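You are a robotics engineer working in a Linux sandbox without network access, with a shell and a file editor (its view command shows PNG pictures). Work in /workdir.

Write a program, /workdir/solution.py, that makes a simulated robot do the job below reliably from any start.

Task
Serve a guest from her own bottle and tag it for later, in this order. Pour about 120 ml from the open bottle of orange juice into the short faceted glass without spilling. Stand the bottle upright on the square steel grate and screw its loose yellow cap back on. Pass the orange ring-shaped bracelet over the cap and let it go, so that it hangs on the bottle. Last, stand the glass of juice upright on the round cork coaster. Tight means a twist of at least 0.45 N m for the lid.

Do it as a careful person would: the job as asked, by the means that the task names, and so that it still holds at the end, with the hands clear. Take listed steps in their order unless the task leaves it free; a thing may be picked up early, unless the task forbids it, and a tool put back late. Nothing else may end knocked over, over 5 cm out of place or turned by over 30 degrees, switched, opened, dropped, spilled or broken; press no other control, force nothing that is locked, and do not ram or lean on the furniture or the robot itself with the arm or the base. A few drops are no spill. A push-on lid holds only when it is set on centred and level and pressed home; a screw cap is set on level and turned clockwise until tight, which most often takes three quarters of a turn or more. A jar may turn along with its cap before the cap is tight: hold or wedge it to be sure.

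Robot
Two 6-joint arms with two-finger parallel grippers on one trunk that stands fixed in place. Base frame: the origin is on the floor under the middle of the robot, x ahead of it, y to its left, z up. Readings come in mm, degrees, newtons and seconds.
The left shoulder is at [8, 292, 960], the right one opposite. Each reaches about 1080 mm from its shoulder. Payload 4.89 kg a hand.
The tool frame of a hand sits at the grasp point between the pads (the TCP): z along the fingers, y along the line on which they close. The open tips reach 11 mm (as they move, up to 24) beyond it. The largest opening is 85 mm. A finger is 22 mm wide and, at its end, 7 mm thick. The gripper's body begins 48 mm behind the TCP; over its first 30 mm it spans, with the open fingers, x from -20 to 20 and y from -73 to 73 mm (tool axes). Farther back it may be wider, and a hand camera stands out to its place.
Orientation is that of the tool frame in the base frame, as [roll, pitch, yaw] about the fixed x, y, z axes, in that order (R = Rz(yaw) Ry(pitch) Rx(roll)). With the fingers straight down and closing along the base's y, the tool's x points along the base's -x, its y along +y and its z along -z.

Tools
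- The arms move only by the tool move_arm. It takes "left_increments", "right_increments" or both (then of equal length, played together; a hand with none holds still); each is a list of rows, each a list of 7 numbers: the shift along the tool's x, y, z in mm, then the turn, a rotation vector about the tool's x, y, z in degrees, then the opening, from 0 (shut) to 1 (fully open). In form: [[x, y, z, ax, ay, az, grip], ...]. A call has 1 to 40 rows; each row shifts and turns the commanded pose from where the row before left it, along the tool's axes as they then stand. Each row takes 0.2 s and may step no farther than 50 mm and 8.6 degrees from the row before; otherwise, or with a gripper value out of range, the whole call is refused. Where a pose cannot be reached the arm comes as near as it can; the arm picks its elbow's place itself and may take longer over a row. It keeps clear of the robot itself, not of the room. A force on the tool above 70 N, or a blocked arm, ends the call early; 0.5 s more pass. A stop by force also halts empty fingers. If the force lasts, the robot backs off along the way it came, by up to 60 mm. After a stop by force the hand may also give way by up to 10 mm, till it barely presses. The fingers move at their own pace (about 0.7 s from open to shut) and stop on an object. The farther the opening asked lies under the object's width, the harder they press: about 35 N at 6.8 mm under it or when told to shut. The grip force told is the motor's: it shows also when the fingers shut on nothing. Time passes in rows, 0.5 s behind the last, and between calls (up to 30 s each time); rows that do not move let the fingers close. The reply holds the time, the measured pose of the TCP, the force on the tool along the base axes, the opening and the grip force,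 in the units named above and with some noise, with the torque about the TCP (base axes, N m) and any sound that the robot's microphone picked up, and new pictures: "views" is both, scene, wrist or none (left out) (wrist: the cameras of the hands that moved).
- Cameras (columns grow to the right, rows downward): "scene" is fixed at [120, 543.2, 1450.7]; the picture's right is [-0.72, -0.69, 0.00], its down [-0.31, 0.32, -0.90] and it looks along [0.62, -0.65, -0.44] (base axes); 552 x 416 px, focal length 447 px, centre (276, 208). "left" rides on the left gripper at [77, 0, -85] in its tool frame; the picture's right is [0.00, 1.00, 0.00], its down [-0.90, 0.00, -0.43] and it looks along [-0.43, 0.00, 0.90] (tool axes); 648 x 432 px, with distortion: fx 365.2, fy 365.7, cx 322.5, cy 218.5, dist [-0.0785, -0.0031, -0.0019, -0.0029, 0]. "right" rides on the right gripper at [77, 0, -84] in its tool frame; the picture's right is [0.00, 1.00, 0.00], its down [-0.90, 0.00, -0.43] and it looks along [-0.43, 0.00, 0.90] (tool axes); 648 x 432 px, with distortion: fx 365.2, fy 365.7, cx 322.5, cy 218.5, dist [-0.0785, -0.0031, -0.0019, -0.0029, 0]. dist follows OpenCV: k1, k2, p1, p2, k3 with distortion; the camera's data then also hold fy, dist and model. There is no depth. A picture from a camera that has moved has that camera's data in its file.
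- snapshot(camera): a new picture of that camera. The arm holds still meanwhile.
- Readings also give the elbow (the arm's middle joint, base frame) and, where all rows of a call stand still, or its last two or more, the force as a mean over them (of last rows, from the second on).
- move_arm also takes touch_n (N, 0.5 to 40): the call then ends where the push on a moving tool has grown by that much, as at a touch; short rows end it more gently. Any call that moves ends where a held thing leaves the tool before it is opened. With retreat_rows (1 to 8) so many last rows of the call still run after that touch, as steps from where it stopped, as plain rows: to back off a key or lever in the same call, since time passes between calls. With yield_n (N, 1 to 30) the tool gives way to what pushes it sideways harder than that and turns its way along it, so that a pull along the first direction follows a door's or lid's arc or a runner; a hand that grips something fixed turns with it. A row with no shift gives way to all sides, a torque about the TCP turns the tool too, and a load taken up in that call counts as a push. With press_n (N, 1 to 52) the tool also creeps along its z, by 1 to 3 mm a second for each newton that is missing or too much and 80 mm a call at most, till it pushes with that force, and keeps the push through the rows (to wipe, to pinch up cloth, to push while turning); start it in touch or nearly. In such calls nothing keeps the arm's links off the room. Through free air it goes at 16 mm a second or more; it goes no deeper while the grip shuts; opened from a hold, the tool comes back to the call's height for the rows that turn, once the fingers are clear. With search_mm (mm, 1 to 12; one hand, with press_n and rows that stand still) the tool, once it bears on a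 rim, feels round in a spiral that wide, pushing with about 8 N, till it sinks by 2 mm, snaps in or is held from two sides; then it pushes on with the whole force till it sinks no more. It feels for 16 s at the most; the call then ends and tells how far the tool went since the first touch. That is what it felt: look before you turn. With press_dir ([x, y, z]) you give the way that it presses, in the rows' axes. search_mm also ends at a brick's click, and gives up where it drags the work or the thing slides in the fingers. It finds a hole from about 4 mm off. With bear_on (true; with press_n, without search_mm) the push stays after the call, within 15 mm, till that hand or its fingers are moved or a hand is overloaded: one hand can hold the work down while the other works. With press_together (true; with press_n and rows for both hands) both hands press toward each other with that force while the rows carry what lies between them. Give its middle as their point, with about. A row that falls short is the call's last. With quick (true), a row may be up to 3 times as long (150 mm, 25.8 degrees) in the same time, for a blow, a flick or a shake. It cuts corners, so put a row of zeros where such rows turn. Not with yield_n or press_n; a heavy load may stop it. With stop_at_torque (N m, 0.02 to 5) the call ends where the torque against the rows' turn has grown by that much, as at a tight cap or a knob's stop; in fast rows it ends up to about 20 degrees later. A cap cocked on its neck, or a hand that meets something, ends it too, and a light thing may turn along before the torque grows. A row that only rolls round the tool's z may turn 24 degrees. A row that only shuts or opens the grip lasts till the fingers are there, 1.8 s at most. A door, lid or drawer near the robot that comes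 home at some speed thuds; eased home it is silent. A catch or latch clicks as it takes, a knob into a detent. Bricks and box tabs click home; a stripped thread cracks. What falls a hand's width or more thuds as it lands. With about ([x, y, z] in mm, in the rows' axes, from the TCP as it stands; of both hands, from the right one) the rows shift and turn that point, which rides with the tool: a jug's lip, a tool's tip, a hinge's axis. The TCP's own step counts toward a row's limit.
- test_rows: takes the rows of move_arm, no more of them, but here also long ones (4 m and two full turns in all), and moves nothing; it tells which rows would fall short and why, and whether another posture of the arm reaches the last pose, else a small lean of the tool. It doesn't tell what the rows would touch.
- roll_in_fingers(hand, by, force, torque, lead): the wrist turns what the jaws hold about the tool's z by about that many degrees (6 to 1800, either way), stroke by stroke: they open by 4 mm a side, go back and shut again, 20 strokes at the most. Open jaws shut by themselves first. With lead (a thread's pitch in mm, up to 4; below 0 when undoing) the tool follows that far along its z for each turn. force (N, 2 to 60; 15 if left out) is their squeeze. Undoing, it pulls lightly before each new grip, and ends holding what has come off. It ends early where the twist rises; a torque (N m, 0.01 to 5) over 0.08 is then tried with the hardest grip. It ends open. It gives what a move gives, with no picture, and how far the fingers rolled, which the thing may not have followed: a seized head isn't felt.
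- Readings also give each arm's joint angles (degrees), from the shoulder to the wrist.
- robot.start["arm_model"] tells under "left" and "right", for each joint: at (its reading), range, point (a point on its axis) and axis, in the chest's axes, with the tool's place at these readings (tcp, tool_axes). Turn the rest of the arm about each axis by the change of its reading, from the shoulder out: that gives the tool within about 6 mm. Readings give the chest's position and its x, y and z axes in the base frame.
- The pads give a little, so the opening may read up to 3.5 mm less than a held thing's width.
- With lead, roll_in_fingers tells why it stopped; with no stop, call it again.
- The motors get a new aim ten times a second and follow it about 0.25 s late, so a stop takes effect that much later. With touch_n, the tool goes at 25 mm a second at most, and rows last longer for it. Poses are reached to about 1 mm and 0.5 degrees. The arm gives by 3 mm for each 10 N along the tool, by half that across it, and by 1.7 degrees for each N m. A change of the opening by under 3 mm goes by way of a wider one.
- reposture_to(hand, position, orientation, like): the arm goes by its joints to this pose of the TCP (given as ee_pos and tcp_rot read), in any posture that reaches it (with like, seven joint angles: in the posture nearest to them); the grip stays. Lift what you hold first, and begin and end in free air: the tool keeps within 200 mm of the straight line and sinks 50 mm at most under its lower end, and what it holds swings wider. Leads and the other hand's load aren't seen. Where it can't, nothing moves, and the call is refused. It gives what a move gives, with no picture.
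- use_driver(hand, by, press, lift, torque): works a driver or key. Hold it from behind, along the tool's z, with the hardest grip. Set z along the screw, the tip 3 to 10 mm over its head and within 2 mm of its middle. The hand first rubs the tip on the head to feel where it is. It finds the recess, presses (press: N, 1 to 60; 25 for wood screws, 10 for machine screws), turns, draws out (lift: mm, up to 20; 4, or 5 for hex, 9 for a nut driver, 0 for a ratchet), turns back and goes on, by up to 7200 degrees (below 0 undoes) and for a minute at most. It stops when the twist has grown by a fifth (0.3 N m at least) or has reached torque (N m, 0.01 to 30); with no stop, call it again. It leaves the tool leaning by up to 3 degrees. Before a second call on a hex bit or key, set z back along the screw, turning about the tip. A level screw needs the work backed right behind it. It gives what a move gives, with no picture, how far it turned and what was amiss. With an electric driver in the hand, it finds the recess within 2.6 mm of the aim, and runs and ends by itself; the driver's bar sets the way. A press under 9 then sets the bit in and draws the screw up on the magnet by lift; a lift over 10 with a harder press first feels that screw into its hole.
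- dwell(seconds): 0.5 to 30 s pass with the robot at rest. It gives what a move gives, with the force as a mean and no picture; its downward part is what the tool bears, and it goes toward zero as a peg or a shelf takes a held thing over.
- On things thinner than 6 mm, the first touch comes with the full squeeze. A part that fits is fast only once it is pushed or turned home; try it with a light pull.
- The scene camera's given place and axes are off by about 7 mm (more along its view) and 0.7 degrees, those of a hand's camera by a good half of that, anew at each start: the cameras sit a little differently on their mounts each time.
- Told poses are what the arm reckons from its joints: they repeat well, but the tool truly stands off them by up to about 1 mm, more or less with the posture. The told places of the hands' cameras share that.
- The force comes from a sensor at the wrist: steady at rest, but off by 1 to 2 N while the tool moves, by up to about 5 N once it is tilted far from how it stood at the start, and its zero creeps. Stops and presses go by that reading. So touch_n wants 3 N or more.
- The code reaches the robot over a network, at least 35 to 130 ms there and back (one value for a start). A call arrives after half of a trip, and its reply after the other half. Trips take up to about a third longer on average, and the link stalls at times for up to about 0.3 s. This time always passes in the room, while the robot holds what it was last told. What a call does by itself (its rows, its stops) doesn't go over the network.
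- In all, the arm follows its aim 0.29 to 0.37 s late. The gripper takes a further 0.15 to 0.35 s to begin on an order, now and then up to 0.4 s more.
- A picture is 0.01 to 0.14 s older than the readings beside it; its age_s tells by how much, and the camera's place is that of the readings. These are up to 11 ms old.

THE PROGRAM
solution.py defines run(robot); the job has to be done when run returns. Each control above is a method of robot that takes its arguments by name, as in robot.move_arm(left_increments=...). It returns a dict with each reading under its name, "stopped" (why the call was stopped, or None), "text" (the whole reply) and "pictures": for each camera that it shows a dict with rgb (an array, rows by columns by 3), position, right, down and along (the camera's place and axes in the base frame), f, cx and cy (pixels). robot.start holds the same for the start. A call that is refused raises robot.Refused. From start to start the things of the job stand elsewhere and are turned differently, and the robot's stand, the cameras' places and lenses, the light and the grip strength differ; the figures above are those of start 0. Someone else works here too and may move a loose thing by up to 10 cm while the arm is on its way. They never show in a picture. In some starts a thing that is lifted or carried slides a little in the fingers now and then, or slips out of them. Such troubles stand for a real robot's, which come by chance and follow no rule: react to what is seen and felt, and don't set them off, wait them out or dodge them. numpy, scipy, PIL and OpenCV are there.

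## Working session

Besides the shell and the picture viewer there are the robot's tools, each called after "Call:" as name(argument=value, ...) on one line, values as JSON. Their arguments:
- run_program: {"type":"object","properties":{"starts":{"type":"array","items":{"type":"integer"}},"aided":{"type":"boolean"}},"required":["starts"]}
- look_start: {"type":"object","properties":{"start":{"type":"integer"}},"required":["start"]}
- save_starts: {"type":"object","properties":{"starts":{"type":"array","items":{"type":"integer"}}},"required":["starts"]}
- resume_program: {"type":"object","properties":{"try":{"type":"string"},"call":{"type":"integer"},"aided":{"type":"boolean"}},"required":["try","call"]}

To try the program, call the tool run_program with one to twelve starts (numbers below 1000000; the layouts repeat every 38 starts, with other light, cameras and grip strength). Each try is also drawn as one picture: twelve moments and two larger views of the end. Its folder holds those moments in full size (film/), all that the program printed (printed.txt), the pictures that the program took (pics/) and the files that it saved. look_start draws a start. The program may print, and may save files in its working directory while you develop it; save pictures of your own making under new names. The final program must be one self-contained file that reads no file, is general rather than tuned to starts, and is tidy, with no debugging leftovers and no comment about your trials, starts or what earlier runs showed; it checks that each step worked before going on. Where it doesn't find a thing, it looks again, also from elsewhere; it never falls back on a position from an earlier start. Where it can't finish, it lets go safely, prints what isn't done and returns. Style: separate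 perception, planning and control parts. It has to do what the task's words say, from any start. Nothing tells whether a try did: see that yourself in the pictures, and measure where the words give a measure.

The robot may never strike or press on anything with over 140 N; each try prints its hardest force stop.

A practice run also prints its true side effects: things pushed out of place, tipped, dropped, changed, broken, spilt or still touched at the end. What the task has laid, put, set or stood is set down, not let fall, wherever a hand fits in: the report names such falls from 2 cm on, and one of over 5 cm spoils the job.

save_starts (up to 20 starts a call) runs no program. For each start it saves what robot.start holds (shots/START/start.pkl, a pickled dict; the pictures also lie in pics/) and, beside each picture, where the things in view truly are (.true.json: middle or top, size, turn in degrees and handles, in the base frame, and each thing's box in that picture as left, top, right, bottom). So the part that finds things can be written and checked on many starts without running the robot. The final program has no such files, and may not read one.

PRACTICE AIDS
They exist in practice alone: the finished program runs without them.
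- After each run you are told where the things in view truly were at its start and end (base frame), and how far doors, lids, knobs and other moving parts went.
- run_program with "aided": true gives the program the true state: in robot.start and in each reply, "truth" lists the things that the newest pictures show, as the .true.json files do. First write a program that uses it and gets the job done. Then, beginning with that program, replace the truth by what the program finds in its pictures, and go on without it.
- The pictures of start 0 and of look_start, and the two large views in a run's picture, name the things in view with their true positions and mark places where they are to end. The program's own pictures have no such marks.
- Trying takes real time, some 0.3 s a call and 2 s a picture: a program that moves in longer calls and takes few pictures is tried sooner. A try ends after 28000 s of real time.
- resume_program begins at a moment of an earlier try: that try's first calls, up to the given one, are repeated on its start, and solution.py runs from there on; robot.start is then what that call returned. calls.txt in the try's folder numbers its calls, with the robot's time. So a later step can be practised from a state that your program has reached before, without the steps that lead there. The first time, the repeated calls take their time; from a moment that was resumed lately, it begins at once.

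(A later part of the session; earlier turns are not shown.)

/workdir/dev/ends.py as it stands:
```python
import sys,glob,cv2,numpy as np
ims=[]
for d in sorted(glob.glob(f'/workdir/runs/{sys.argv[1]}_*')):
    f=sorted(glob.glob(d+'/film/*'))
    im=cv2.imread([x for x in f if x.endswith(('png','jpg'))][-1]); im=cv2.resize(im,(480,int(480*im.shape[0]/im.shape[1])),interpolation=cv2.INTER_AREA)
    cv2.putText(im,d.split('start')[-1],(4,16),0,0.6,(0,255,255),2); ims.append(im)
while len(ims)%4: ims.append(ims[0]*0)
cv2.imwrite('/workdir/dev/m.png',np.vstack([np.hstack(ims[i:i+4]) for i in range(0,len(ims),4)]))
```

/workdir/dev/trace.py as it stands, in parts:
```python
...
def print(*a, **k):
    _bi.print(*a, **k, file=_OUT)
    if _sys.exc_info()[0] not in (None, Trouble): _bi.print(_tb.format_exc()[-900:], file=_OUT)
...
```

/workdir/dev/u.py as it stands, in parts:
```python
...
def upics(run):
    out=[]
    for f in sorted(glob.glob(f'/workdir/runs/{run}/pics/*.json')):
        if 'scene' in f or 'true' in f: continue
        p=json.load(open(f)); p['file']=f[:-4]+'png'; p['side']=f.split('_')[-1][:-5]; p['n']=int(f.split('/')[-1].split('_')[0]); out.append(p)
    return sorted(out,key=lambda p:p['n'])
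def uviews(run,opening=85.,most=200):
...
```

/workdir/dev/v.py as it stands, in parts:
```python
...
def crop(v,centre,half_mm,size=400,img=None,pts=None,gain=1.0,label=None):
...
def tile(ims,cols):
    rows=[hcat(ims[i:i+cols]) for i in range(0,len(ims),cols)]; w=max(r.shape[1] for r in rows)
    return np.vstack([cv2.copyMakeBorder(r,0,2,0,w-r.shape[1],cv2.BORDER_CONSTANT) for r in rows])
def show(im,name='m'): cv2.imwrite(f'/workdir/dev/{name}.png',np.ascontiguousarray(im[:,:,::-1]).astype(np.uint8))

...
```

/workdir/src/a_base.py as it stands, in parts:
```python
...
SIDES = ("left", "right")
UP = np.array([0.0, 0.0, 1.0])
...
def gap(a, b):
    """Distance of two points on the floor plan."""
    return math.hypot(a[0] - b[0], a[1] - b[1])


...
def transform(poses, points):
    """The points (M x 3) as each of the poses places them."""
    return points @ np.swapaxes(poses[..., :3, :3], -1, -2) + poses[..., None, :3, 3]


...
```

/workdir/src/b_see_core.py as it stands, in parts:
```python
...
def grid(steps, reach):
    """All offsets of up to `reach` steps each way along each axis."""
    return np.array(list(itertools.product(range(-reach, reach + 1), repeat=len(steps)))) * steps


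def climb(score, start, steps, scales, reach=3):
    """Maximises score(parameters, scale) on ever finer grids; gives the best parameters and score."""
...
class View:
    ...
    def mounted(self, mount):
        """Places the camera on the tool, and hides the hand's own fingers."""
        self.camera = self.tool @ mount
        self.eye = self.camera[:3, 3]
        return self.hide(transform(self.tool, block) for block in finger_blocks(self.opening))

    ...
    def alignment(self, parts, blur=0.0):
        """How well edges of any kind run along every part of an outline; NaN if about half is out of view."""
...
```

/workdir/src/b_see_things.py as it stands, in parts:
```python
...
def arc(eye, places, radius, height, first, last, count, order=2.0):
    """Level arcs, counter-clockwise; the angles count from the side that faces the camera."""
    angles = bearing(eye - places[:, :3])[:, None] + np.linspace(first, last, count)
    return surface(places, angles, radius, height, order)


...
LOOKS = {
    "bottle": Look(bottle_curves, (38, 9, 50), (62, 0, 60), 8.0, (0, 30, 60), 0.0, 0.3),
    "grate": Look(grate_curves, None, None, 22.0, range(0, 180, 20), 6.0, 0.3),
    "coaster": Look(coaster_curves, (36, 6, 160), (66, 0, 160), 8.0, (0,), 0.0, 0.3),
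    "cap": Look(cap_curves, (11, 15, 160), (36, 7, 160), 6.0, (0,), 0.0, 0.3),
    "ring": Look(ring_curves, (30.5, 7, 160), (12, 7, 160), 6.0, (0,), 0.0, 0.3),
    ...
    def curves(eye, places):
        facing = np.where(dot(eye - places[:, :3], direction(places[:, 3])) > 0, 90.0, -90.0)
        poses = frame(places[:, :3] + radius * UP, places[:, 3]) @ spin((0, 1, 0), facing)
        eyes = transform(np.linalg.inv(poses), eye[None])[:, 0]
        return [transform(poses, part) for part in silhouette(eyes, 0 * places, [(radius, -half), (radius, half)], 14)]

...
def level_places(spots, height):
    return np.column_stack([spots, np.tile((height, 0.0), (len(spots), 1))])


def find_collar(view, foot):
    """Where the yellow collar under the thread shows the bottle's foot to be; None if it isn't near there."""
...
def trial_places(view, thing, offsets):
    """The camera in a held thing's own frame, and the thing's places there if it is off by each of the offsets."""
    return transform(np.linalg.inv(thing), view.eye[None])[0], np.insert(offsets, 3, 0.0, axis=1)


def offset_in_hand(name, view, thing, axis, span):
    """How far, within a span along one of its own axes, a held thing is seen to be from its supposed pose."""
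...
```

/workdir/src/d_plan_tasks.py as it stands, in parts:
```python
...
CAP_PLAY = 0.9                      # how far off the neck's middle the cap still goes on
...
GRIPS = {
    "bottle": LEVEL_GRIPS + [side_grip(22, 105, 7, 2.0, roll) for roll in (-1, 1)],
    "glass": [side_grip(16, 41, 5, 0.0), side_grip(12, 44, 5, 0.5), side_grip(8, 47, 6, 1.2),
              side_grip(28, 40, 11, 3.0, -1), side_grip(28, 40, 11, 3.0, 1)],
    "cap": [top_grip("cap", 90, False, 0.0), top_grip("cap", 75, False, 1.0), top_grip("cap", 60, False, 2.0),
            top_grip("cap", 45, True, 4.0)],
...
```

Call:
run_program(starts=[2036,2037,2038,2039,2040,2045,2047,2059,2065,2070,2071,2072])

```text
start 2036: the program ran to its end; ended at 345 s after 213 calls; force stops 0; side effects: none; picture: runs/030_start2036/film.png
truly, at the start (base frame, mm): orange juice bottle middle [993.0, -31.0, 1016.0], turned -80.0 degrees; faceted glass middle [1051.0, -154.0, 945.0], turned -129.0 degrees; drip tray grate middle [565.0, -260.0, 907.0], turned 68.0 degrees; guest bracelet middle [838.0, -430.0, 907.0], turned 83.0 degrees; coaster middle [556.0, 134.0, 903.0], turned -68.0 degrees
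truly, at the end (base frame, mm): orange juice bottle middle [570.0, -263.0, 1030.0], turned -80.0 degrees; faceted glass middle [558.0, 132.0, 951.0], turned -98.0 degrees; drip tray grate middle [565.0, -260.0, 907.0], turned 68.0 degrees; guest bracelet middle [572.0, -262.0, 1101.0], turned 108.0 degrees; coaster middle [556.0, 134.0, 903.0], turned -68.0 degrees; lid middle [570.0, -263.0, 1143.0], turned 174.0 degrees
The glass holds about 123 ml.
The cap is tightened with 0.76 N m.

start 2037: the program ran to its end; ended at 333 s after 206 calls; force stops 0; side effects: none; picture: runs/030_start2037/film.png
truly, at the start (base frame, mm): orange juice bottle middle [1042.0, -171.0, 1016.0], turned -117.0 degrees; faceted glass middle [933.0, 2.0, 945.0], turned -76.0 degrees; drip tray grate middle [682.0, 85.0, 907.0], turned 125.0 degrees; guest bracelet middle [707.0, -442.0, 907.0], turned -46.0 degrees; coaster middle [668.0, 260.0, 903.0], turned 21.0 degrees; lid middle [686.0, -100.0, 907.0], turned -90.0 degrees
truly, at the end (base frame, mm): orange juice bottle middle [689.0, 88.0, 1030.0], turned -67.0 degrees; faceted glass middle [669.0, 260.0, 951.0], turned -76.0 degrees; drip tray grate middle [682.0, 85.0, 907.0], turned 125.0 degrees; guest bracelet middle [687.0, 84.0, 1100.0], turned -5.0 degrees; coaster middle [668.0, 260.0, 903.0], turned 21.0 degrees; lid middle [689.0, 88.0, 1143.0], turned -94.0 degrees
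The glass holds about 121 ml.
The cap is tightened with 0.62 N m.

start 2038: the program ran to its end; ended at 306 s after 213 calls; force stops 0; side effects: none; picture: runs/030_start2038/film.png
truly, at the start (base frame, mm): orange juice bottle middle [992.0, -199.0, 1016.0], turned -137.0 degrees; faceted glass middle [921.0, 43.0, 945.0], turned 145.0 degrees; drip tray grate middle [439.0, 3.0, 907.0], turned 10.0 degrees; guest bracelet middle [653.0, -304.0, 907.0], turned -98.0 degrees; coaster middle [779.0, 314.0, 903.0], turned 1.0 degrees; lid middle [600.0, -89.0, 907.0], turned -90.0 degrees
truly, at the end (base frame, mm): orange juice bottle middle [438.0, 0.0, 1030.0], turned -132.0 degrees; faceted glass middle [773.0, 310.0, 951.0], turned 161.0 degrees; drip tray grate middle [439.0, 3.0, 907.0], turned 10.0 degrees; guest bracelet middle [436.0, -2.0, 1102.0], turned -57.0 degrees; coaster middle [779.0, 314.0, 903.0], turned 1.0 degrees; lid middle [438.0, 0.0, 1143.0], turned 28.0 degrees
The glass holds about 123 ml.
The cap is tightened with 0.65 N m.

start 2039: the program ran to its end; ended at 333 s after 225 calls; force stops 0; side effects: none; picture: runs/030_start2039/film.png
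truly, at the start (base frame, mm): orange juice bottle middle [811.0, -33.0, 1016.0], turned 18.0 degrees; faceted glass middle [976.0, 58.0, 945.0], turned 127.0 degrees; drip tray grate middle [594.0, 10.0, 907.0], turned -90.0 degrees; guest bracelet middle [786.0, -314.0, 907.0], turned -156.0 degrees; coaster middle [584.0, 287.0, 903.0], turned -1.0 degrees; lid middle [564.0, -100.0, 907.0], turned -90.0 degrees
truly, at the end (base frame, mm): orange juice bottle middle [591.0, 13.0, 1030.0], turned 39.0 degrees; faceted glass middle [585.0, 287.0, 951.0], turned 142.0 degrees; drip tray grate middle [594.0, 10.0, 907.0], turned -90.0 degrees; guest bracelet middle [590.0, 17.0, 1100.0], turned -171.0 degrees; coaster middle [584.0, 287.0, 903.0], turned -1.0 degrees; lid middle [591.0, 13.0, 1143.0], turned -58.0 degrees
The glass holds about 118 ml.
The cap is tightened with 0.71 N m.

start 2040: the program ran to its end; ended at 295 s after 214 calls; force stops 0; side effects: none; picture: runs/030_start2040/film.png
truly, at the start (base frame, mm): orange juice bottle middle [811.0, -454.0, 1016.0], turned -154.0 degrees; faceted glass middle [946.0, 5.0, 945.0], turned 53.0 degrees; drip tray grate middle [647.0, -183.0, 907.0], turned -52.0 degrees; guest bracelet middle [596.0, -336.0, 907.0], turned -179.0 degrees; coaster middle [655.0, 0.0, 903.0], turned 34.0 degrees
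truly, at the end (base frame, mm): orange juice bottle middle [649.0, -182.0, 1030.0], turned -149.0 degrees; faceted glass middle [657.0, -2.0, 951.0], turned 43.0 degrees; drip tray grate middle [647.0, -183.0, 907.0], turned -52.0 degrees; guest bracelet middle [650.0, -181.0, 1101.0], turned 156.0 degrees; coaster middle [655.0, 0.0, 903.0], turned 34.0 degrees; lid middle [649.0, -182.0, 1143.0], turned 23.0 degrees
The glass holds about 115 ml.
The cap is tightened with 0.71 N m.

start 2045: the program ran to its end; ended at 312 s after 219 calls; force stops 0; side effects: none; picture: runs/030_start2045/film.png
truly, at the start (base frame, mm): orange juice bottle middle [837.0, 147.0, 1016.0], turned 159.0 degrees; faceted glass middle [1001.0, 121.0, 945.0], turned -165.0 degrees; drip tray grate middle [529.0, 45.0, 907.0], turned 94.0 degrees; guest bracelet middle [833.0, -379.0, 907.0], turned -8.0 degrees; coaster middle [823.0, 283.0, 903.0], turned 65.0 degrees
truly, at the end (base frame, mm): orange juice bottle middle [524.0, 40.0, 1030.0], turned 143.0 degrees; faceted glass middle [818.0, 281.0, 951.0], turned -160.0 degrees; drip tray grate middle [529.0, 45.0, 907.0], turned 94.0 degrees; guest bracelet middle [525.0, 39.0, 1100.0], turned 22.0 degrees; coaster middle [823.0, 283.0, 903.0], turned 65.0 degrees; lid middle [524.0, 40.0, 1143.0], turned 21.0 degrees
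The glass holds about 120 ml.
The cap is tightened with 0.71 N m.

start 2047: the program ran to its end; ended at 340 s after 218 calls; force stops 0; side effects: none; picture: runs/030_start2047/film.png
truly, at the start (base frame, mm): orange juice bottle middle [827.0, 29.0, 1016.0], turned -72.0 degrees; faceted glass middle [936.0, 192.0, 945.0], turned -151.0 degrees; drip tray grate middle [610.0, -33.0, 907.0], turned 141.0 degrees; guest bracelet middle [811.0, -367.0, 907.0], turned -138.0 degrees; coaster middle [1069.0, 243.0, 903.0], turned -78.0 degrees
truly, at the end (base frame, mm): orange juice bottle middle [611.0, -28.0, 1030.0], turned -130.0 degrees; faceted glass middle [1067.0, 244.0, 951.0], turned -145.0 degrees; drip tray grate middle [610.0, -33.0, 907.0], turned 141.0 degrees; guest bracelet middle [610.0, -30.0, 1100.0], turned -8.0 degrees; coaster middle [1069.0, 243.0, 903.0], turned -78.0 degrees; lid middle [611.0, -28.0, 1143.0], turned 18.0 degrees
truly, parts that move: lane six cup carrier slides from 0 (shut) to 607 (open) mm: 0 at the start, 0 to 0 on the way, 0 at the end
The glass holds about 117 ml.
The cap is tightened with 0.69 N m.

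start 2059: the program ran to its end; ended at 443 s after 267 calls; force stops 0; side effects: none; picture: runs/030_start2059/film.png
truly, at the start (base frame, mm): orange juice bottle middle [1004.0, -106.0, 1016.0], turned 160.0 degrees; faceted glass middle [1085.0, 275.0, 945.0], turned 15.0 degrees; drip tray grate middle [709.0, 137.0, 907.0], turned -90.0 degrees; guest bracelet middle [735.0, -238.0, 907.0], turned 159.0 degrees; coaster middle [607.0, 322.0, 903.0], turned -121.0 degrees
truly, at the end (base frame, mm): orange juice bottle middle [703.0, 137.0, 1030.0], turned -146.0 degrees; faceted glass middle [606.0, 322.0, 951.0], turned 25.0 degrees; drip tray grate middle [709.0, 137.0, 907.0], turned -90.0 degrees; guest bracelet middle [704.0, 138.0, 1102.0], turned 171.0 degrees; coaster middle [607.0, 322.0, 903.0], turned -121.0 degrees; lid middle [703.0, 137.0, 1143.0], turned -40.0 degrees
truly, parts that move: lane six cup carrier slides from 0 (shut) to 607 (open) mm: 0 at the start, 0 to 0 on the way, 0 at the end
The glass holds about 119 ml.
Setback: the cap does not go on.
The cap is tightened with 0.73 N m.

start 2065: the program ran to its end; ended at 338 s after 212 calls; force stops 0; side effects: none; picture: runs/030_start2065/film.png
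truly, at the start (base frame, mm): orange juice bottle middle [833.0, -221.0, 1016.0], turned -111.0 degrees; faceted glass middle [939.0, 354.0, 945.0], turned 179.0 degrees; drip tray grate middle [623.0, 195.0, 907.0], turned -100.0 degrees; guest bracelet middle [594.0, -279.0, 907.0], turned 43.0 degrees; coaster middle [723.0, 347.0, 903.0], turned 9.0 degrees
truly, at the end (base frame, mm): orange juice bottle middle [623.0, 194.0, 1030.0], turned -117.0 degrees; faceted glass middle [721.0, 348.0, 951.0], turned -176.0 degrees; drip tray grate middle [623.0, 195.0, 907.0], turned -100.0 degrees; guest bracelet middle [624.0, 194.0, 1102.0], turned 79.0 degrees; coaster middle [723.0, 347.0, 903.0], turned 9.0 degrees; lid middle [623.0, 194.0, 1143.0], turned 25.0 degrees
The glass holds about 121 ml.
The cap is tightened with 0.64 N m.

start 2070: the program ran to its end; ended at 364 s after 230 calls; force stops 0; side effects: none; picture: runs/030_start2070/film.png
truly, at the start (base frame, mm): orange juice bottle middle [965.0, 61.0, 1016.0], turned -13.0 degrees; faceted glass middle [1014.0, -86.0, 945.0], turned 62.0 degrees; drip tray grate middle [805.0, 131.0, 907.0], turned 21.0 degrees; guest bracelet middle [700.0, -352.0, 907.0], turned -168.0 degrees; coaster middle [597.0, 160.0, 903.0], turned -80.0 degrees
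truly, at the end (base frame, mm): orange juice bottle middle [802.0, 132.0, 1030.0], turned -33.0 degrees; faceted glass middle [599.0, 160.0, 951.0], turned 118.0 degrees; drip tray grate middle [805.0, 131.0, 907.0], turned 21.0 degrees; guest bracelet middle [800.0, 134.0, 1101.0], turned -133.0 degrees; coaster middle [597.0, 160.0, 903.0], turned -80.0 degrees
The glass holds about 125 ml.
The cap is tightened with 0.62 N m.

start 2071: the program ran to its end; ended at 330 s after 227 calls; force stops 0; side effects: none; picture: runs/030_start2071/film.png
truly, at the start (base frame, mm): orange juice bottle middle [1064.0, 148.0, 1016.0], turned -14.0 degrees; faceted glass middle [879.0, 307.0, 945.0], turned -139.0 degrees; drip tray grate middle [649.0, 224.0, 907.0], turned -150.0 degrees; guest bracelet middle [1041.0, -25.0, 907.0], turned -28.0 degrees; coaster middle [1014.0, 505.0, 903.0], turned 81.0 degrees
truly, at the end (base frame, mm): orange juice bottle middle [647.0, 222.0, 1030.0], turned -24.0 degrees; faceted glass middle [1018.0, 502.0, 951.0], turned -114.0 degrees; drip tray grate middle [649.0, 224.0, 907.0], turned -150.0 degrees; guest bracelet middle [647.0, 219.0, 1100.0], turned 2.0 degrees; coaster middle [1014.0, 505.0, 903.0], turned 81.0 degrees; lid middle [647.0, 222.0, 1143.0], turned 133.0 degrees
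truly, parts that move: lane six cup carrier slides from 0 (shut) to 607 (open) mm: 0 at the start, 0 to 0 on the way, 0 at the end
The glass holds about 121 ml.
The cap is tightened with 0.72 N m.

start 2072: the program ran to its end; ended at 347 s after 212 calls; force stops 0; side effects: none; picture: runs/030_start2072/film.png
truly, at the start (base frame, mm): orange juice bottle middle [762.0, -181.0, 1016.0], turned -135.0 degrees; faceted glass middle [1031.0, -36.0, 945.0], turned -54.0 degrees; drip tray grate middle [587.0, 54.0, 907.0], turned 146.0 degrees; guest bracelet middle [1038.0, -245.0, 907.0], turned 42.0 degrees; coaster middle [987.0, 212.0, 903.0], turned 78.0 degrees
truly, at the end (base frame, mm): orange juice bottle middle [587.0, 53.0, 1030.0], turned -135.0 degrees; faceted glass middle [987.0, 208.0, 951.0], turned -45.0 degrees; drip tray grate middle [587.0, 54.0, 907.0], turned 146.0 degrees; guest bracelet middle [587.0, 51.0, 1102.0], turned 84.0 degrees; coaster middle [987.0, 212.0, 903.0], turned 78.0 degrees; lid middle [587.0, 53.0, 1143.0], turned 29.0 degrees
The glass holds about 127 ml.
The cap is tightened with 0.71 N m.
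```

```bash
cd /workdir; python dev/ends.py 030; ls runs/030_start2070/film
```

```text
00_0s.png
01_21s.png
02_56s.png
03_76s.png
04_97s.png
05_119s.png
06_149s.png
07_177s.png
08_210s.png
09_248s.png
10_311s.png
11_364s.png
```

View /workdir/dev/m.png

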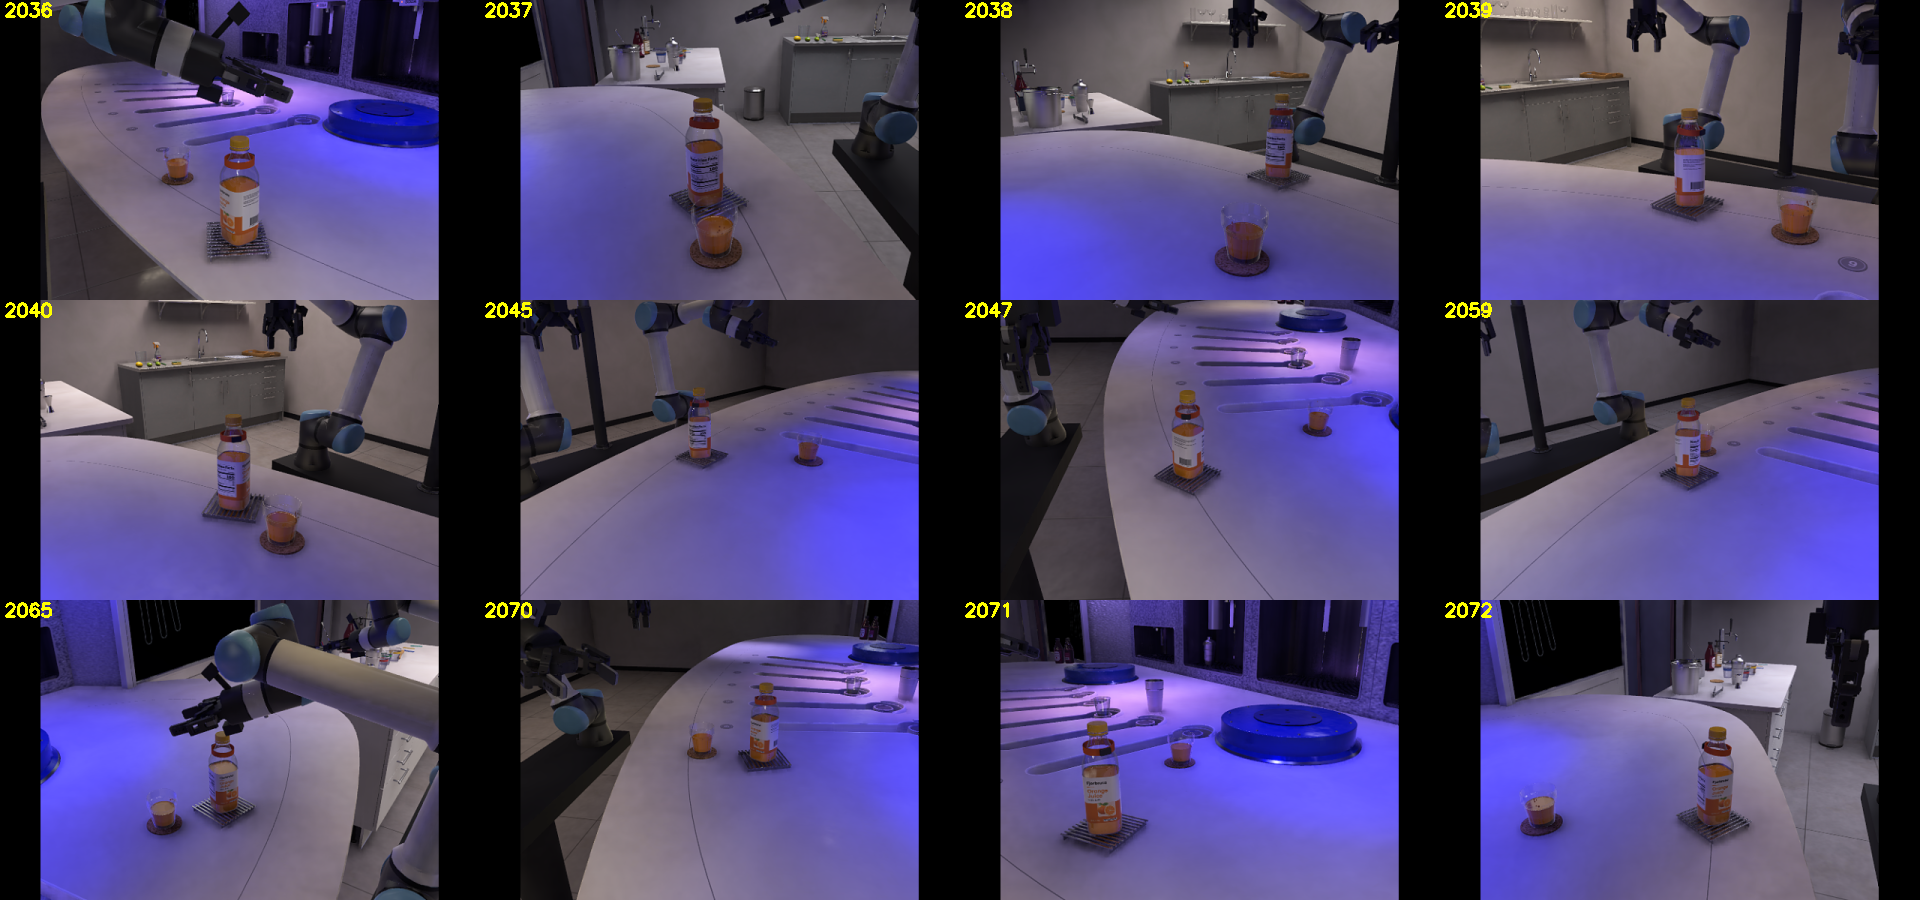

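View /workdir/runs/030_start2070/film.png

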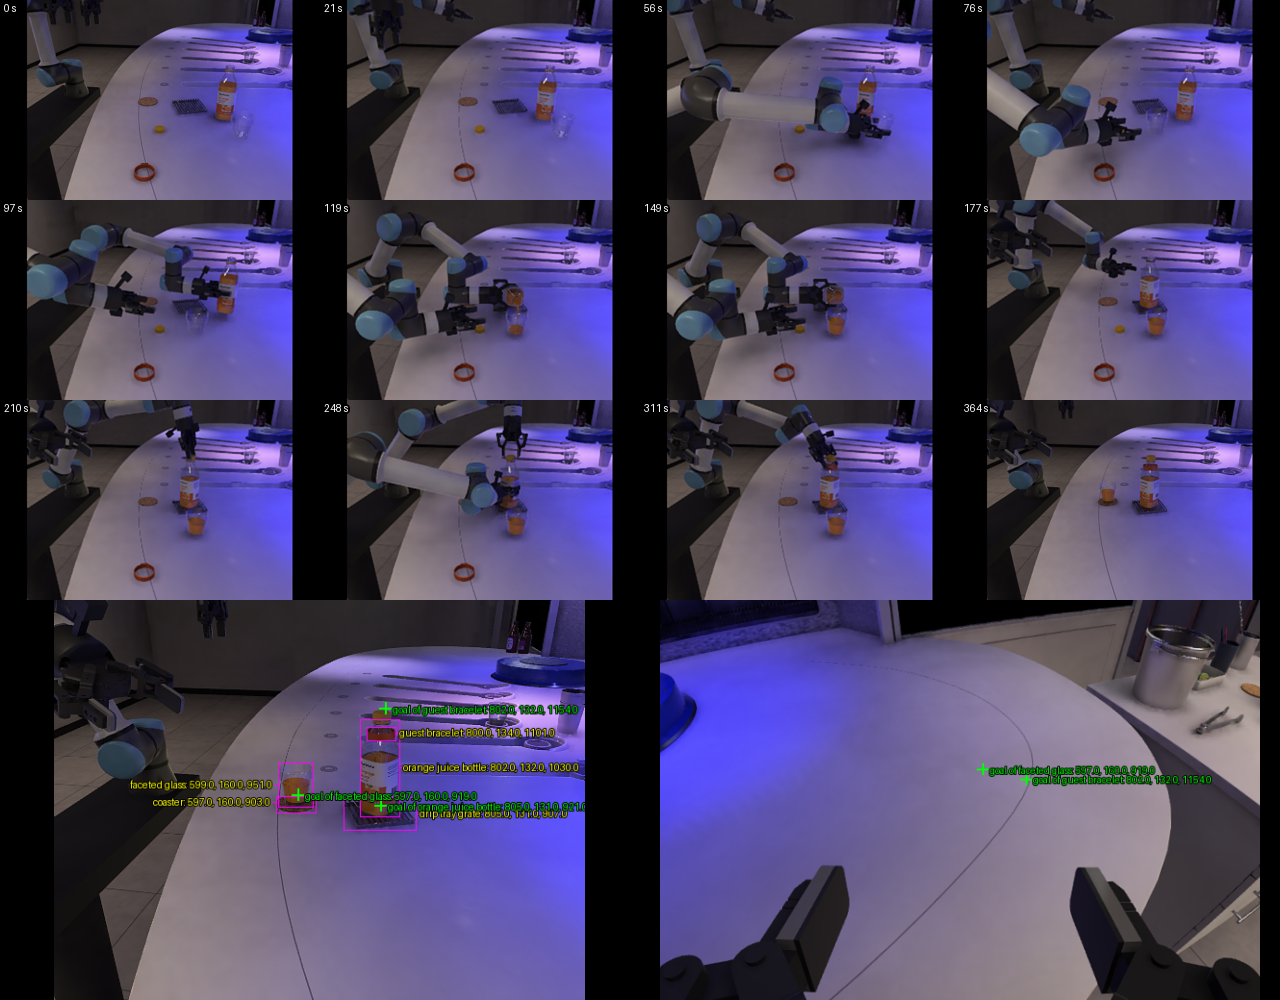

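```bash
cd /workdir; cat > dev/t103.py <<'E'
exec(open('/workdir/dev/u.py').read())
warnings.simplefilter('ignore')
V=uviews('030_start2059')
B=np.array([703,137,914.])
W=[v for v in V if gap(v.tool[:3,3],B)<120 and v.tool[2,3]>1130 and v.tool[2,2]<-0.6]
ims=[]
for v in W[:10]:
    f=find_collar(v,B); print(v.n,v.side,v.tool[:3,3],'dip %.0f'%np.degrees(np.arcsin(-v.tool[2,2])),f)
    pts=None if f is None else np.vstack([arc(v.eye,level_places(f[None,:2],914),r,h,-95,95,25)[0] for r,h in ((20.4,214.5),(18.7,219.))])
    ims.append(crop(v,B+235*UP,70,380,pts=pts,label=v.n))
show(tile(ims,5))
E
python dev/t103.py; sed -n 125,200p runs/030_start2059/calls.txt | tr '\n' ';'
```

```text
5 left [ 641.402  139.061 1230.203] dip 90 None
8 left [ 789.847  140.323 1199.396] dip 70 None
162 right [ 700.787  134.261 1205.058] dip 60 [703.15 135.45 914.  ]
164 right [ 700.588  131.75  1180.74 ] dip 60 [703.   135.45 914.  ]
212 left [ 704.146  134.293 1202.997] dip 90 [703.55 137.   914.  ]
214 left [ 704.073  137.407 1177.776] dip 89 [703.7 136.6 914. ]
224 left [ 702.589  138.12  1237.583] dip 90 [711.25 132.1  914.  ]
237 left [ 703.946  137.126 1197.788] dip 90 None
251 left [ 703.181  135.796 1235.22 ] dip 90 None
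268 right [ 700.918  134.054 1246.053] dip 60 [712.95 143.9  914.  ]
125 161.0 s move_arm;126 164.0 s move_arm;127 168.6 s reposture_to;128 172.7 s move_arm;129 172.8 s snapshot;130 176.1 s move_arm;131 176.2 s snapshot;132 178.4 s move_arm;133 180.5 s move_arm;134 180.6 s snapshot;135 182.7 s move_arm;136 182.8 s snapshot;137 188.3 s move_arm;138 188.3 s snapshot;139 190.5 s move_arm;140 190.6 s snapshot;141 191.5 s move_arm;142 193.5 s move_arm;143 194.7 s move_arm;144 196.6 s move_arm;145 197.7 s move_arm;146 199.7 s move_arm;147 200.8 s move_arm;148 202.8 s move_arm;149 203.9 s move_arm;150 205.9 s move_arm;151 207.0 s move_arm;152 209.0 s move_arm;153 210.1 s move_arm;154 212.0 s move_arm;155 213.1 s move_arm;156 215.2 s move_arm;157 216.3 s move_arm;158 218.2 s move_arm;159 220.3 s move_arm;160 222.9 s dwell;161 223.8 s move_arm;162 228.2 s move_arm;163 228.3 s snapshot;164 234.3 s move_arm;165 235.6 s move_arm;166 238.6 s move_arm;167 238.6 s snapshot;168 242.4 s move_arm;169 243.5 s move_arm;170 244.9 s move_arm;171 249.5 s reposture_to;172 252.1 s move_arm;173 252.2 s snapshot;174 254.6 s move_arm;175 254.7 s snapshot;176 257.1 s move_arm;177 259.4 s move_arm;178 259.4 s snapshot;179 261.6 s move_arm;180 261.7 s snapshot;181 267.1 s move_arm;182 267.2 s snapshot;183 269.4 s move_arm;184 269.4 s snapshot;185 270.4 s move_arm;186 272.1 s move_arm;187 273.0 s move_arm;188 274.8 s move_arm;189 275.9 s move_arm;190 278.6 s move_arm;191 280.1 s move_arm;192 283.0 s move_arm;193 283.1 s snapshot;194 285.8 s move_arm;195 287.2 s move_arm;196 291.8 s reposture_to;197 294.8 s move_arm;198 294.9 s snapshot;199 297.8 s move_arm;200 297.8 s snapshot;
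```

View /workdir/dev/m.png

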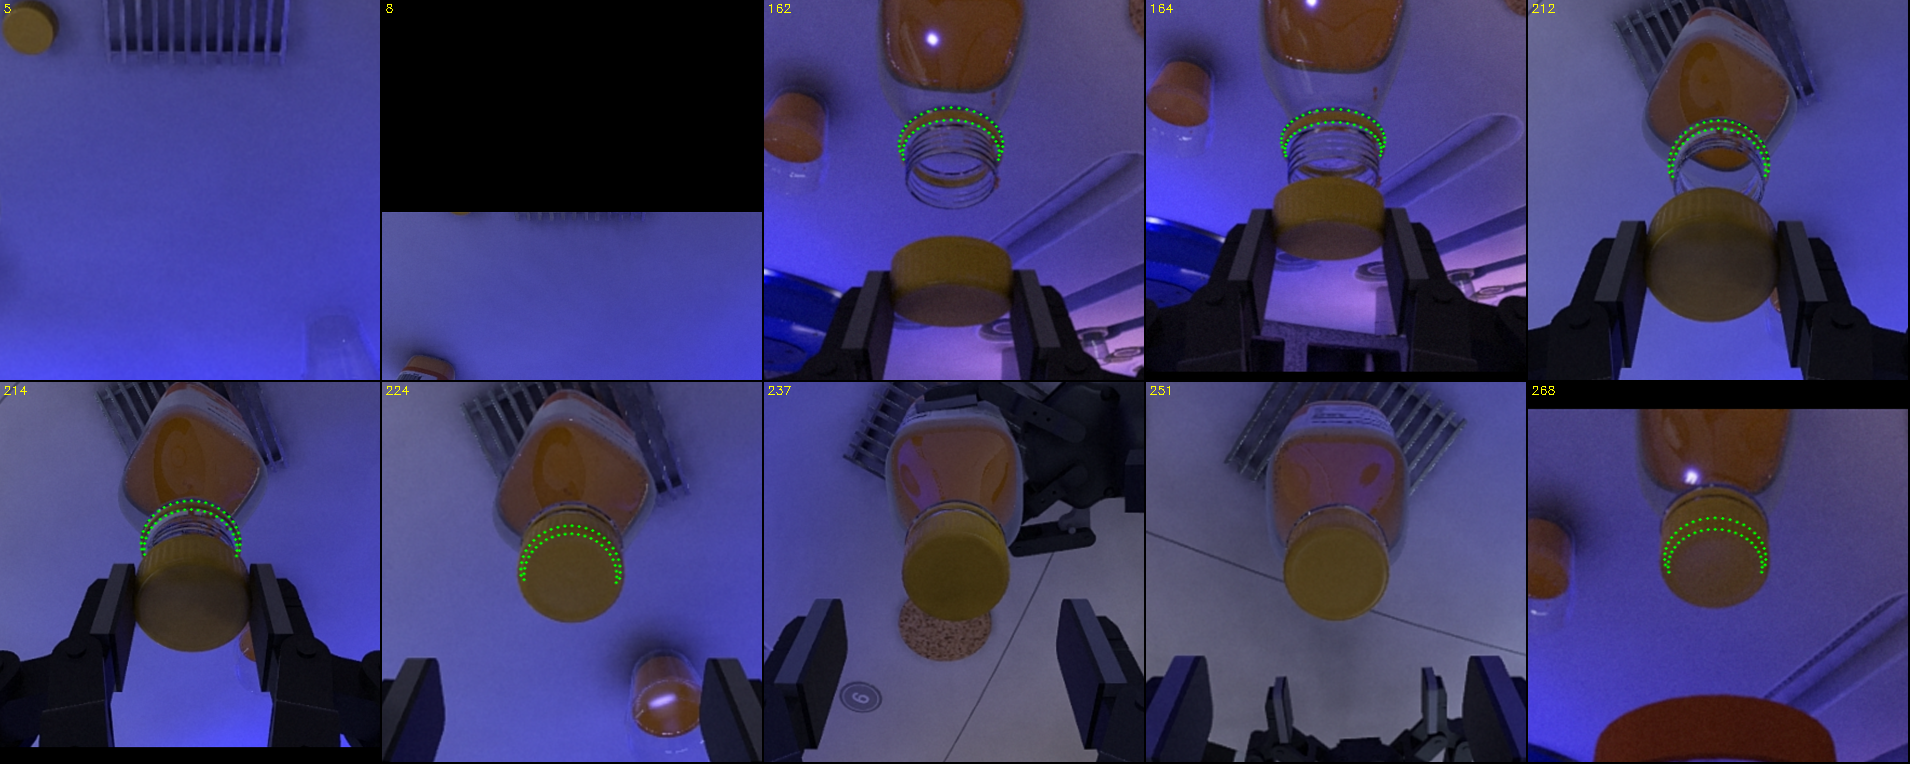

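```bash
cd /workdir; cat > dev/t104.py <<'E'
exec(open('/workdir/dev/u.py').read())
warnings.simplefilter('ignore')
V=uviews('030_start2059',opening=41.)
V2=uviews('030_start2059')
M={s:np.linalg.inv(v.tool)@v.camera for s in SIDES for v in V2 if v.side==s}
print({s:m[:3,3] for s,m in M.items()})
ims=[]
for v in V:
    if not 150<=v.n<=215: continue
    v.hidden[:]=0; v.mounted(M[v.side])
    dip=np.degrees(np.arcsin(-v.tool[2,2])); g=min(GRIPS['cap'],key=lambda g:abs(np.degrees(np.arcsin(-g.tool[2,2]))-dip))
    thing=v.tool@np.linalg.inv(g.tool)
    def sc(off,scale):
        eye,places=trial_places(v,thing,off)
        return v.alignment([transform(thing,p) for p in LOOKS['cap'].curves(eye,places)],1.0)
    best,s=climb(sc,(0,0,0),(1,1,1),(1,0.3,0.1))
    a=offset_in_hand('cap',v,thing,np.eye(3)[0],(-10,10)); z=offset_in_hand('cap',v,thing,UP,(-12,4))
    print(v.n,v.side,v.tool[:3,3],'dip %.0f'%dip,'thing',thing[:3,3],'free',best,'%.2f'%s,'ahead %.1f %.2f'%a,'up %.1f %.2f'%z)
    if s>0.3:
        eye,places=trial_places(v,thing,np.array([[a[0],0,0]]))
        ims.append(crop(v,thing[:3,3]+7*UP,40,380,pts=np.hstack([transform(thing,p) for p in LOOKS['cap'].curves(eye,places)]),label=v.n,gain=1.5))
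show(tile(ims,5))
E
python dev/t104.py
```

```text
{'left': array([ 80.892,   0.354, -92.338]), 'right': array([ 79.159,  -0.581, -85.564])}
151 right [ 743.996    5.409 1001.011] dip 60 thing [745.847  10.226 974.279] free [ 0.2  1.8 -1.7] 0.12 ahead -8.7 0.12 up -3.5 0.11
153 right [748.898   5.016 960.635] dip 60 thing [750.75    9.839 933.903] free [ 5.7  1.3 -1.4] 0.21 ahead 2.5 0.14 up 1.9 0.13
157 right [747.775   2.82  926.121] dip 60 thing [749.695   7.875 899.437] free [ 4.4  0.1 -1.5] 0.58 ahead 1.4 0.55 up 0.6 0.52
159 right [748.425   3.836 960.315] dip 60 thing [750.331   8.895 933.631] free [ 5.7  0.1 -2.1] 0.57 ahead 1.6 0.50 up 0.6 0.46
162 right [ 700.787  134.261 1205.058] dip 60 thing [ 705.008  137.58  1178.366] free [ 5.7 -0.7 -2.5] 0.57 ahead 1.7 0.43 up 0.4 0.40
164 right [ 700.588  131.75  1180.74 ] dip 60 thing [ 704.81   135.062 1154.048] free [ 5.7 -0.3 -1.8] 0.54 ahead 2.1 0.46 up 0.7 0.39
190 right [575.392  86.176 961.511] dip 60 thing [580.338  88.185 934.813] free [ 4.2  0.2 -1.6] 0.52 ahead 1.1 0.47 up 0.4 0.45
195 right [ 574.301   85.933 1001.812] dip 60 thing [579.261  87.969 975.119] free [-2.  -7.3  9.2] 0.23 ahead 8.8 0.10 up -8.1 0.20
202 left [578.47   88.565 996.739] dip 90 thing [578.359  88.594 972.549] free [ 0.  -4.9 -8. ] 0.11 ahead 1.5 0.03 up -3.3 0.03
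204 left [581.88   90.121 958.908] dip 90 thing [582.083  90.122 934.718] free [-8.8  2.9 -5.3] 0.28 ahead -9.4 0.20 up -10.0 0.12
207 left [581.577  90.583 923.689] dip 90 thing [581.548  90.514 899.498] free [ 1.   0.6 -1.3] 0.58 ahead 0.1 0.55 up -0.1 0.55
209 left [581.852  90.488 957.466] dip 90 thing [581.816  90.419 933.275] free [ 1.3  0.6 -1.6] 0.58 ahead 0.2 0.52 up 0.1 0.52
212 left [ 704.146  134.293 1202.997] dip 90 thing [ 704.058  134.183 1178.807] free [ 2.3  0.3 -3.2] 0.55 ahead 0.1 0.49 up -0.2 0.49
214 left [ 704.073  137.407 1177.776] dip 89 thing [ 704.255  137.296 1153.586] free [ 2.4  0.3 -3.1] 0.55 ahead 0.3 0.48 up -0.2 0.47
```

View /workdir/dev/m.png

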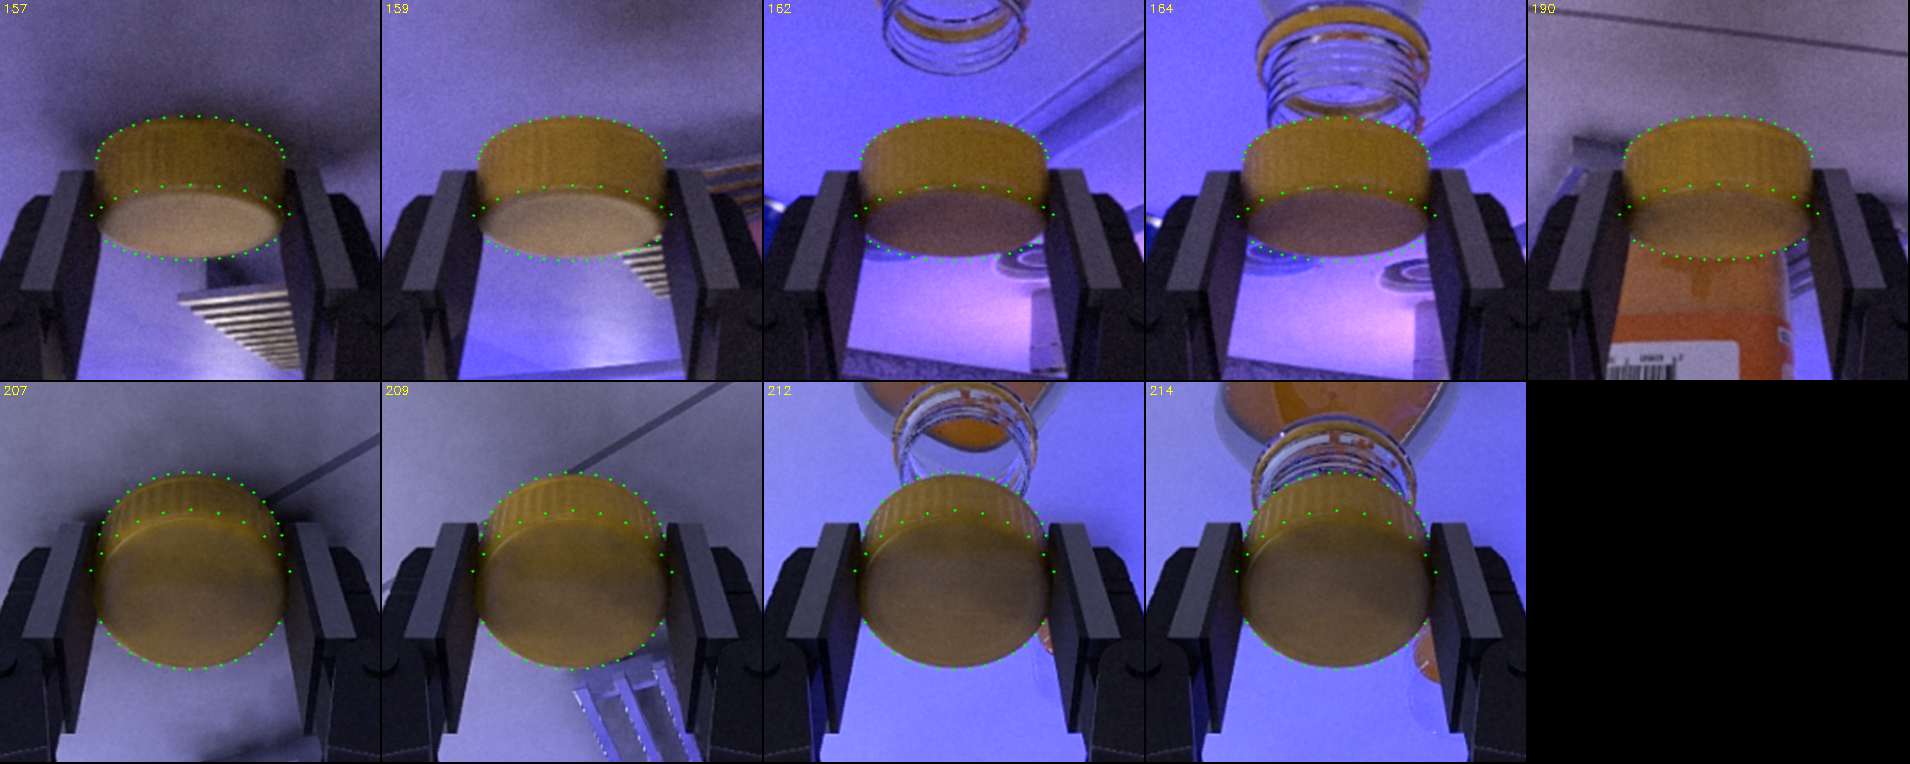

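```bash
cd /workdir; cat > dev/t105.py <<'E'
exec(open('/workdir/dev/u.py').read())
import os
for run in sorted(os.listdir('/workdir/runs')):
    if run[:3] not in ('026','028','029','030'): continue
    C=[l.split() for l in open(f'/workdir/runs/{run}/calls.txt') if l[0].isdigit()]
    P=[p for p in upics(run) if p['n']>0]
    snaps=[i for i,c in enumerate(C) if c[3]=='snapshot']
    if len(snaps)!=len(P): print(run,'mismatch',len(snaps),len(P)); continue
    out=[]
    for k in range(1,len(P)-1):
        a,b=P[k-1],P[k]; d=np.array(b['position'])-a['position']
        if a['side']==b['side'] and abs(d[2]+25)<2.5 and np.hypot(*d[:2])<8 and b['position'][2]>1180 and snaps[k]-snaps[k-1]==2:
            n=snaps[k+1]-snaps[k]-1; dip=np.degrees(np.arcsin(-np.clip(0.9*np.array(b['along'])[2]-0.43*np.array(b['down'])[2],-1,1)))
            out.append((round(dip),(n-2)/2))
    print(run,out)
E
python dev/t105.py
```

```text
026_start2000 [(86, 2.0)]
026_start2001 [(86, 1.0)]
026_start2002 [(86, 1.0)]
026_start2003 [(75, 1.0)]
026_start2004 [(86, 3.0)]
026_start2005 [(60, 1.0)]
026_start2006 [(75, 1.0)]
026_start2007 []
026_start2008 [(74, 1.0)]
026_start2009 [(86, 1.0)]
026_start2010 [(75, 2.0)]
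026_start2011 [(75, 3.0)]
028_start2012 [(86, 1.0)]
028_start2013 [(74, 1.0)]
028_start2014 [(74, 1.0)]
028_start2015 [(45, 1.0)]
028_start2016 [(86, 1.0)]
028_start2017 [(74, 3.0)]
028_start2018 [(75, 1.0)]
028_start2019 [(86, 3.0)]
028_start2020 [(74, 1.0)]
028_start2021 []
028_start2022 [(86, 2.0)]
028_start2023 [(74, 1.0)]
029_start2024 [(74, 1.0)]
029_start2025 []
029_start2026 [(60, 2.0)]
029_start2027 [(74, 1.0)]
029_start2028 [(74, 1.0)]
029_start2029 [(86, 3.0)]
029_start2030 [(74, 1.0)]
029_start2031 [(74, 1.0)]
029_start2032 [(74, 1.0)]
029_start2033 [(75, 1.0)]
029_start2034 [(86, 1.0)]
029_start2035 [(74, 1.0)]
030_start2036 [(74, 1.0)]
030_start2037 [(75, 1.0)]
030_start2038 [(86, 2.0)]
030_start2039 [(86, 3.0)]
030_start2040 [(86, 1.0)]
030_start2045 [(86, 1.0)]
030_start2047 [(86, 3.0)]
030_start2059 [(60, 10.0), (86, 3.0)]
030_start2065 [(74, 1.0)]
030_start2070 [(75, 1.0)]
030_start2071 [(75, 1.0)]
030_start2072 [(86, 1.0)]
```

```bash
cd /workdir; cat > dev/t106.py <<'E'
exec(open('/workdir/dev/u.py').read())
def seq(f,n):
    m=[]
    for _ in range(n): m.append(f(m))
    return np.array(m)
print(seq(next_peck,9).T)
def np2(misses):
    spots = grid((0.25, 0.25), 18)
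    odds = (1 + ((spots / (1.3, 0.8)) ** 2).sum(1) / 4) ** -3
    for miss in misses:
        odds[np.linalg.norm(spots - miss, axis=1) < CAP_PLAY] *= 0.1
    return spots[((cdist(spots, spots) < CAP_PLAY) @ odds).argmax()]
t=time.time(); print(seq(np2,16).T,time.time()-t)
E
python dev/t106.py
```

```text
[[ 0.   -1.25  1.25  0.    0.   -2.    2.   -1.25 -1.25]
 [ 0.    0.    0.   -1.    1.    0.    0.   -1.25  1.25]]
[[ 0.    1.25 -1.25  0.    0.    2.25 -2.25  1.75 -1.75 -1.25  1.25  0.   -3.25  3.25 -0.75 -3.  ]
 [ 0.    0.    0.   -1.    1.   -0.25 -0.25  1.25  1.25 -1.5  -1.5   1.75  0.5   0.5   0.   -1.25]] 0.10637426376342773
```

```bash
cd /workdir; cat runs/026_start2005/printed.txt; cat > dev/t107.py <<'E'
exec(open('/workdir/dev/u.py').read())
warnings.simplefilter('ignore')
ims=[]
for run in ('026_start2005',):
    P=upics(run)
    for p in P:
        if p['n']<175: continue
        im=cv2.imread(p['file'])[:,:,::-1].copy(); im=cv2.resize(im,(324,216),interpolation=cv2.INTER_AREA); cv2.putText(im,'%d %s'%(p['n'],p['side']),(3,14),0,0.5,(255,255,0)); ims.append(im)
show(tile(ims,6))
E
python dev/t107.py
```

```text
The glass holds about 120 ml.
The cap is tightened with 0.67 N m.
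Setback: the right arm was stopped in row 23 (right hand): the held thing left the tool; the commanded pose is now the measured one.
```

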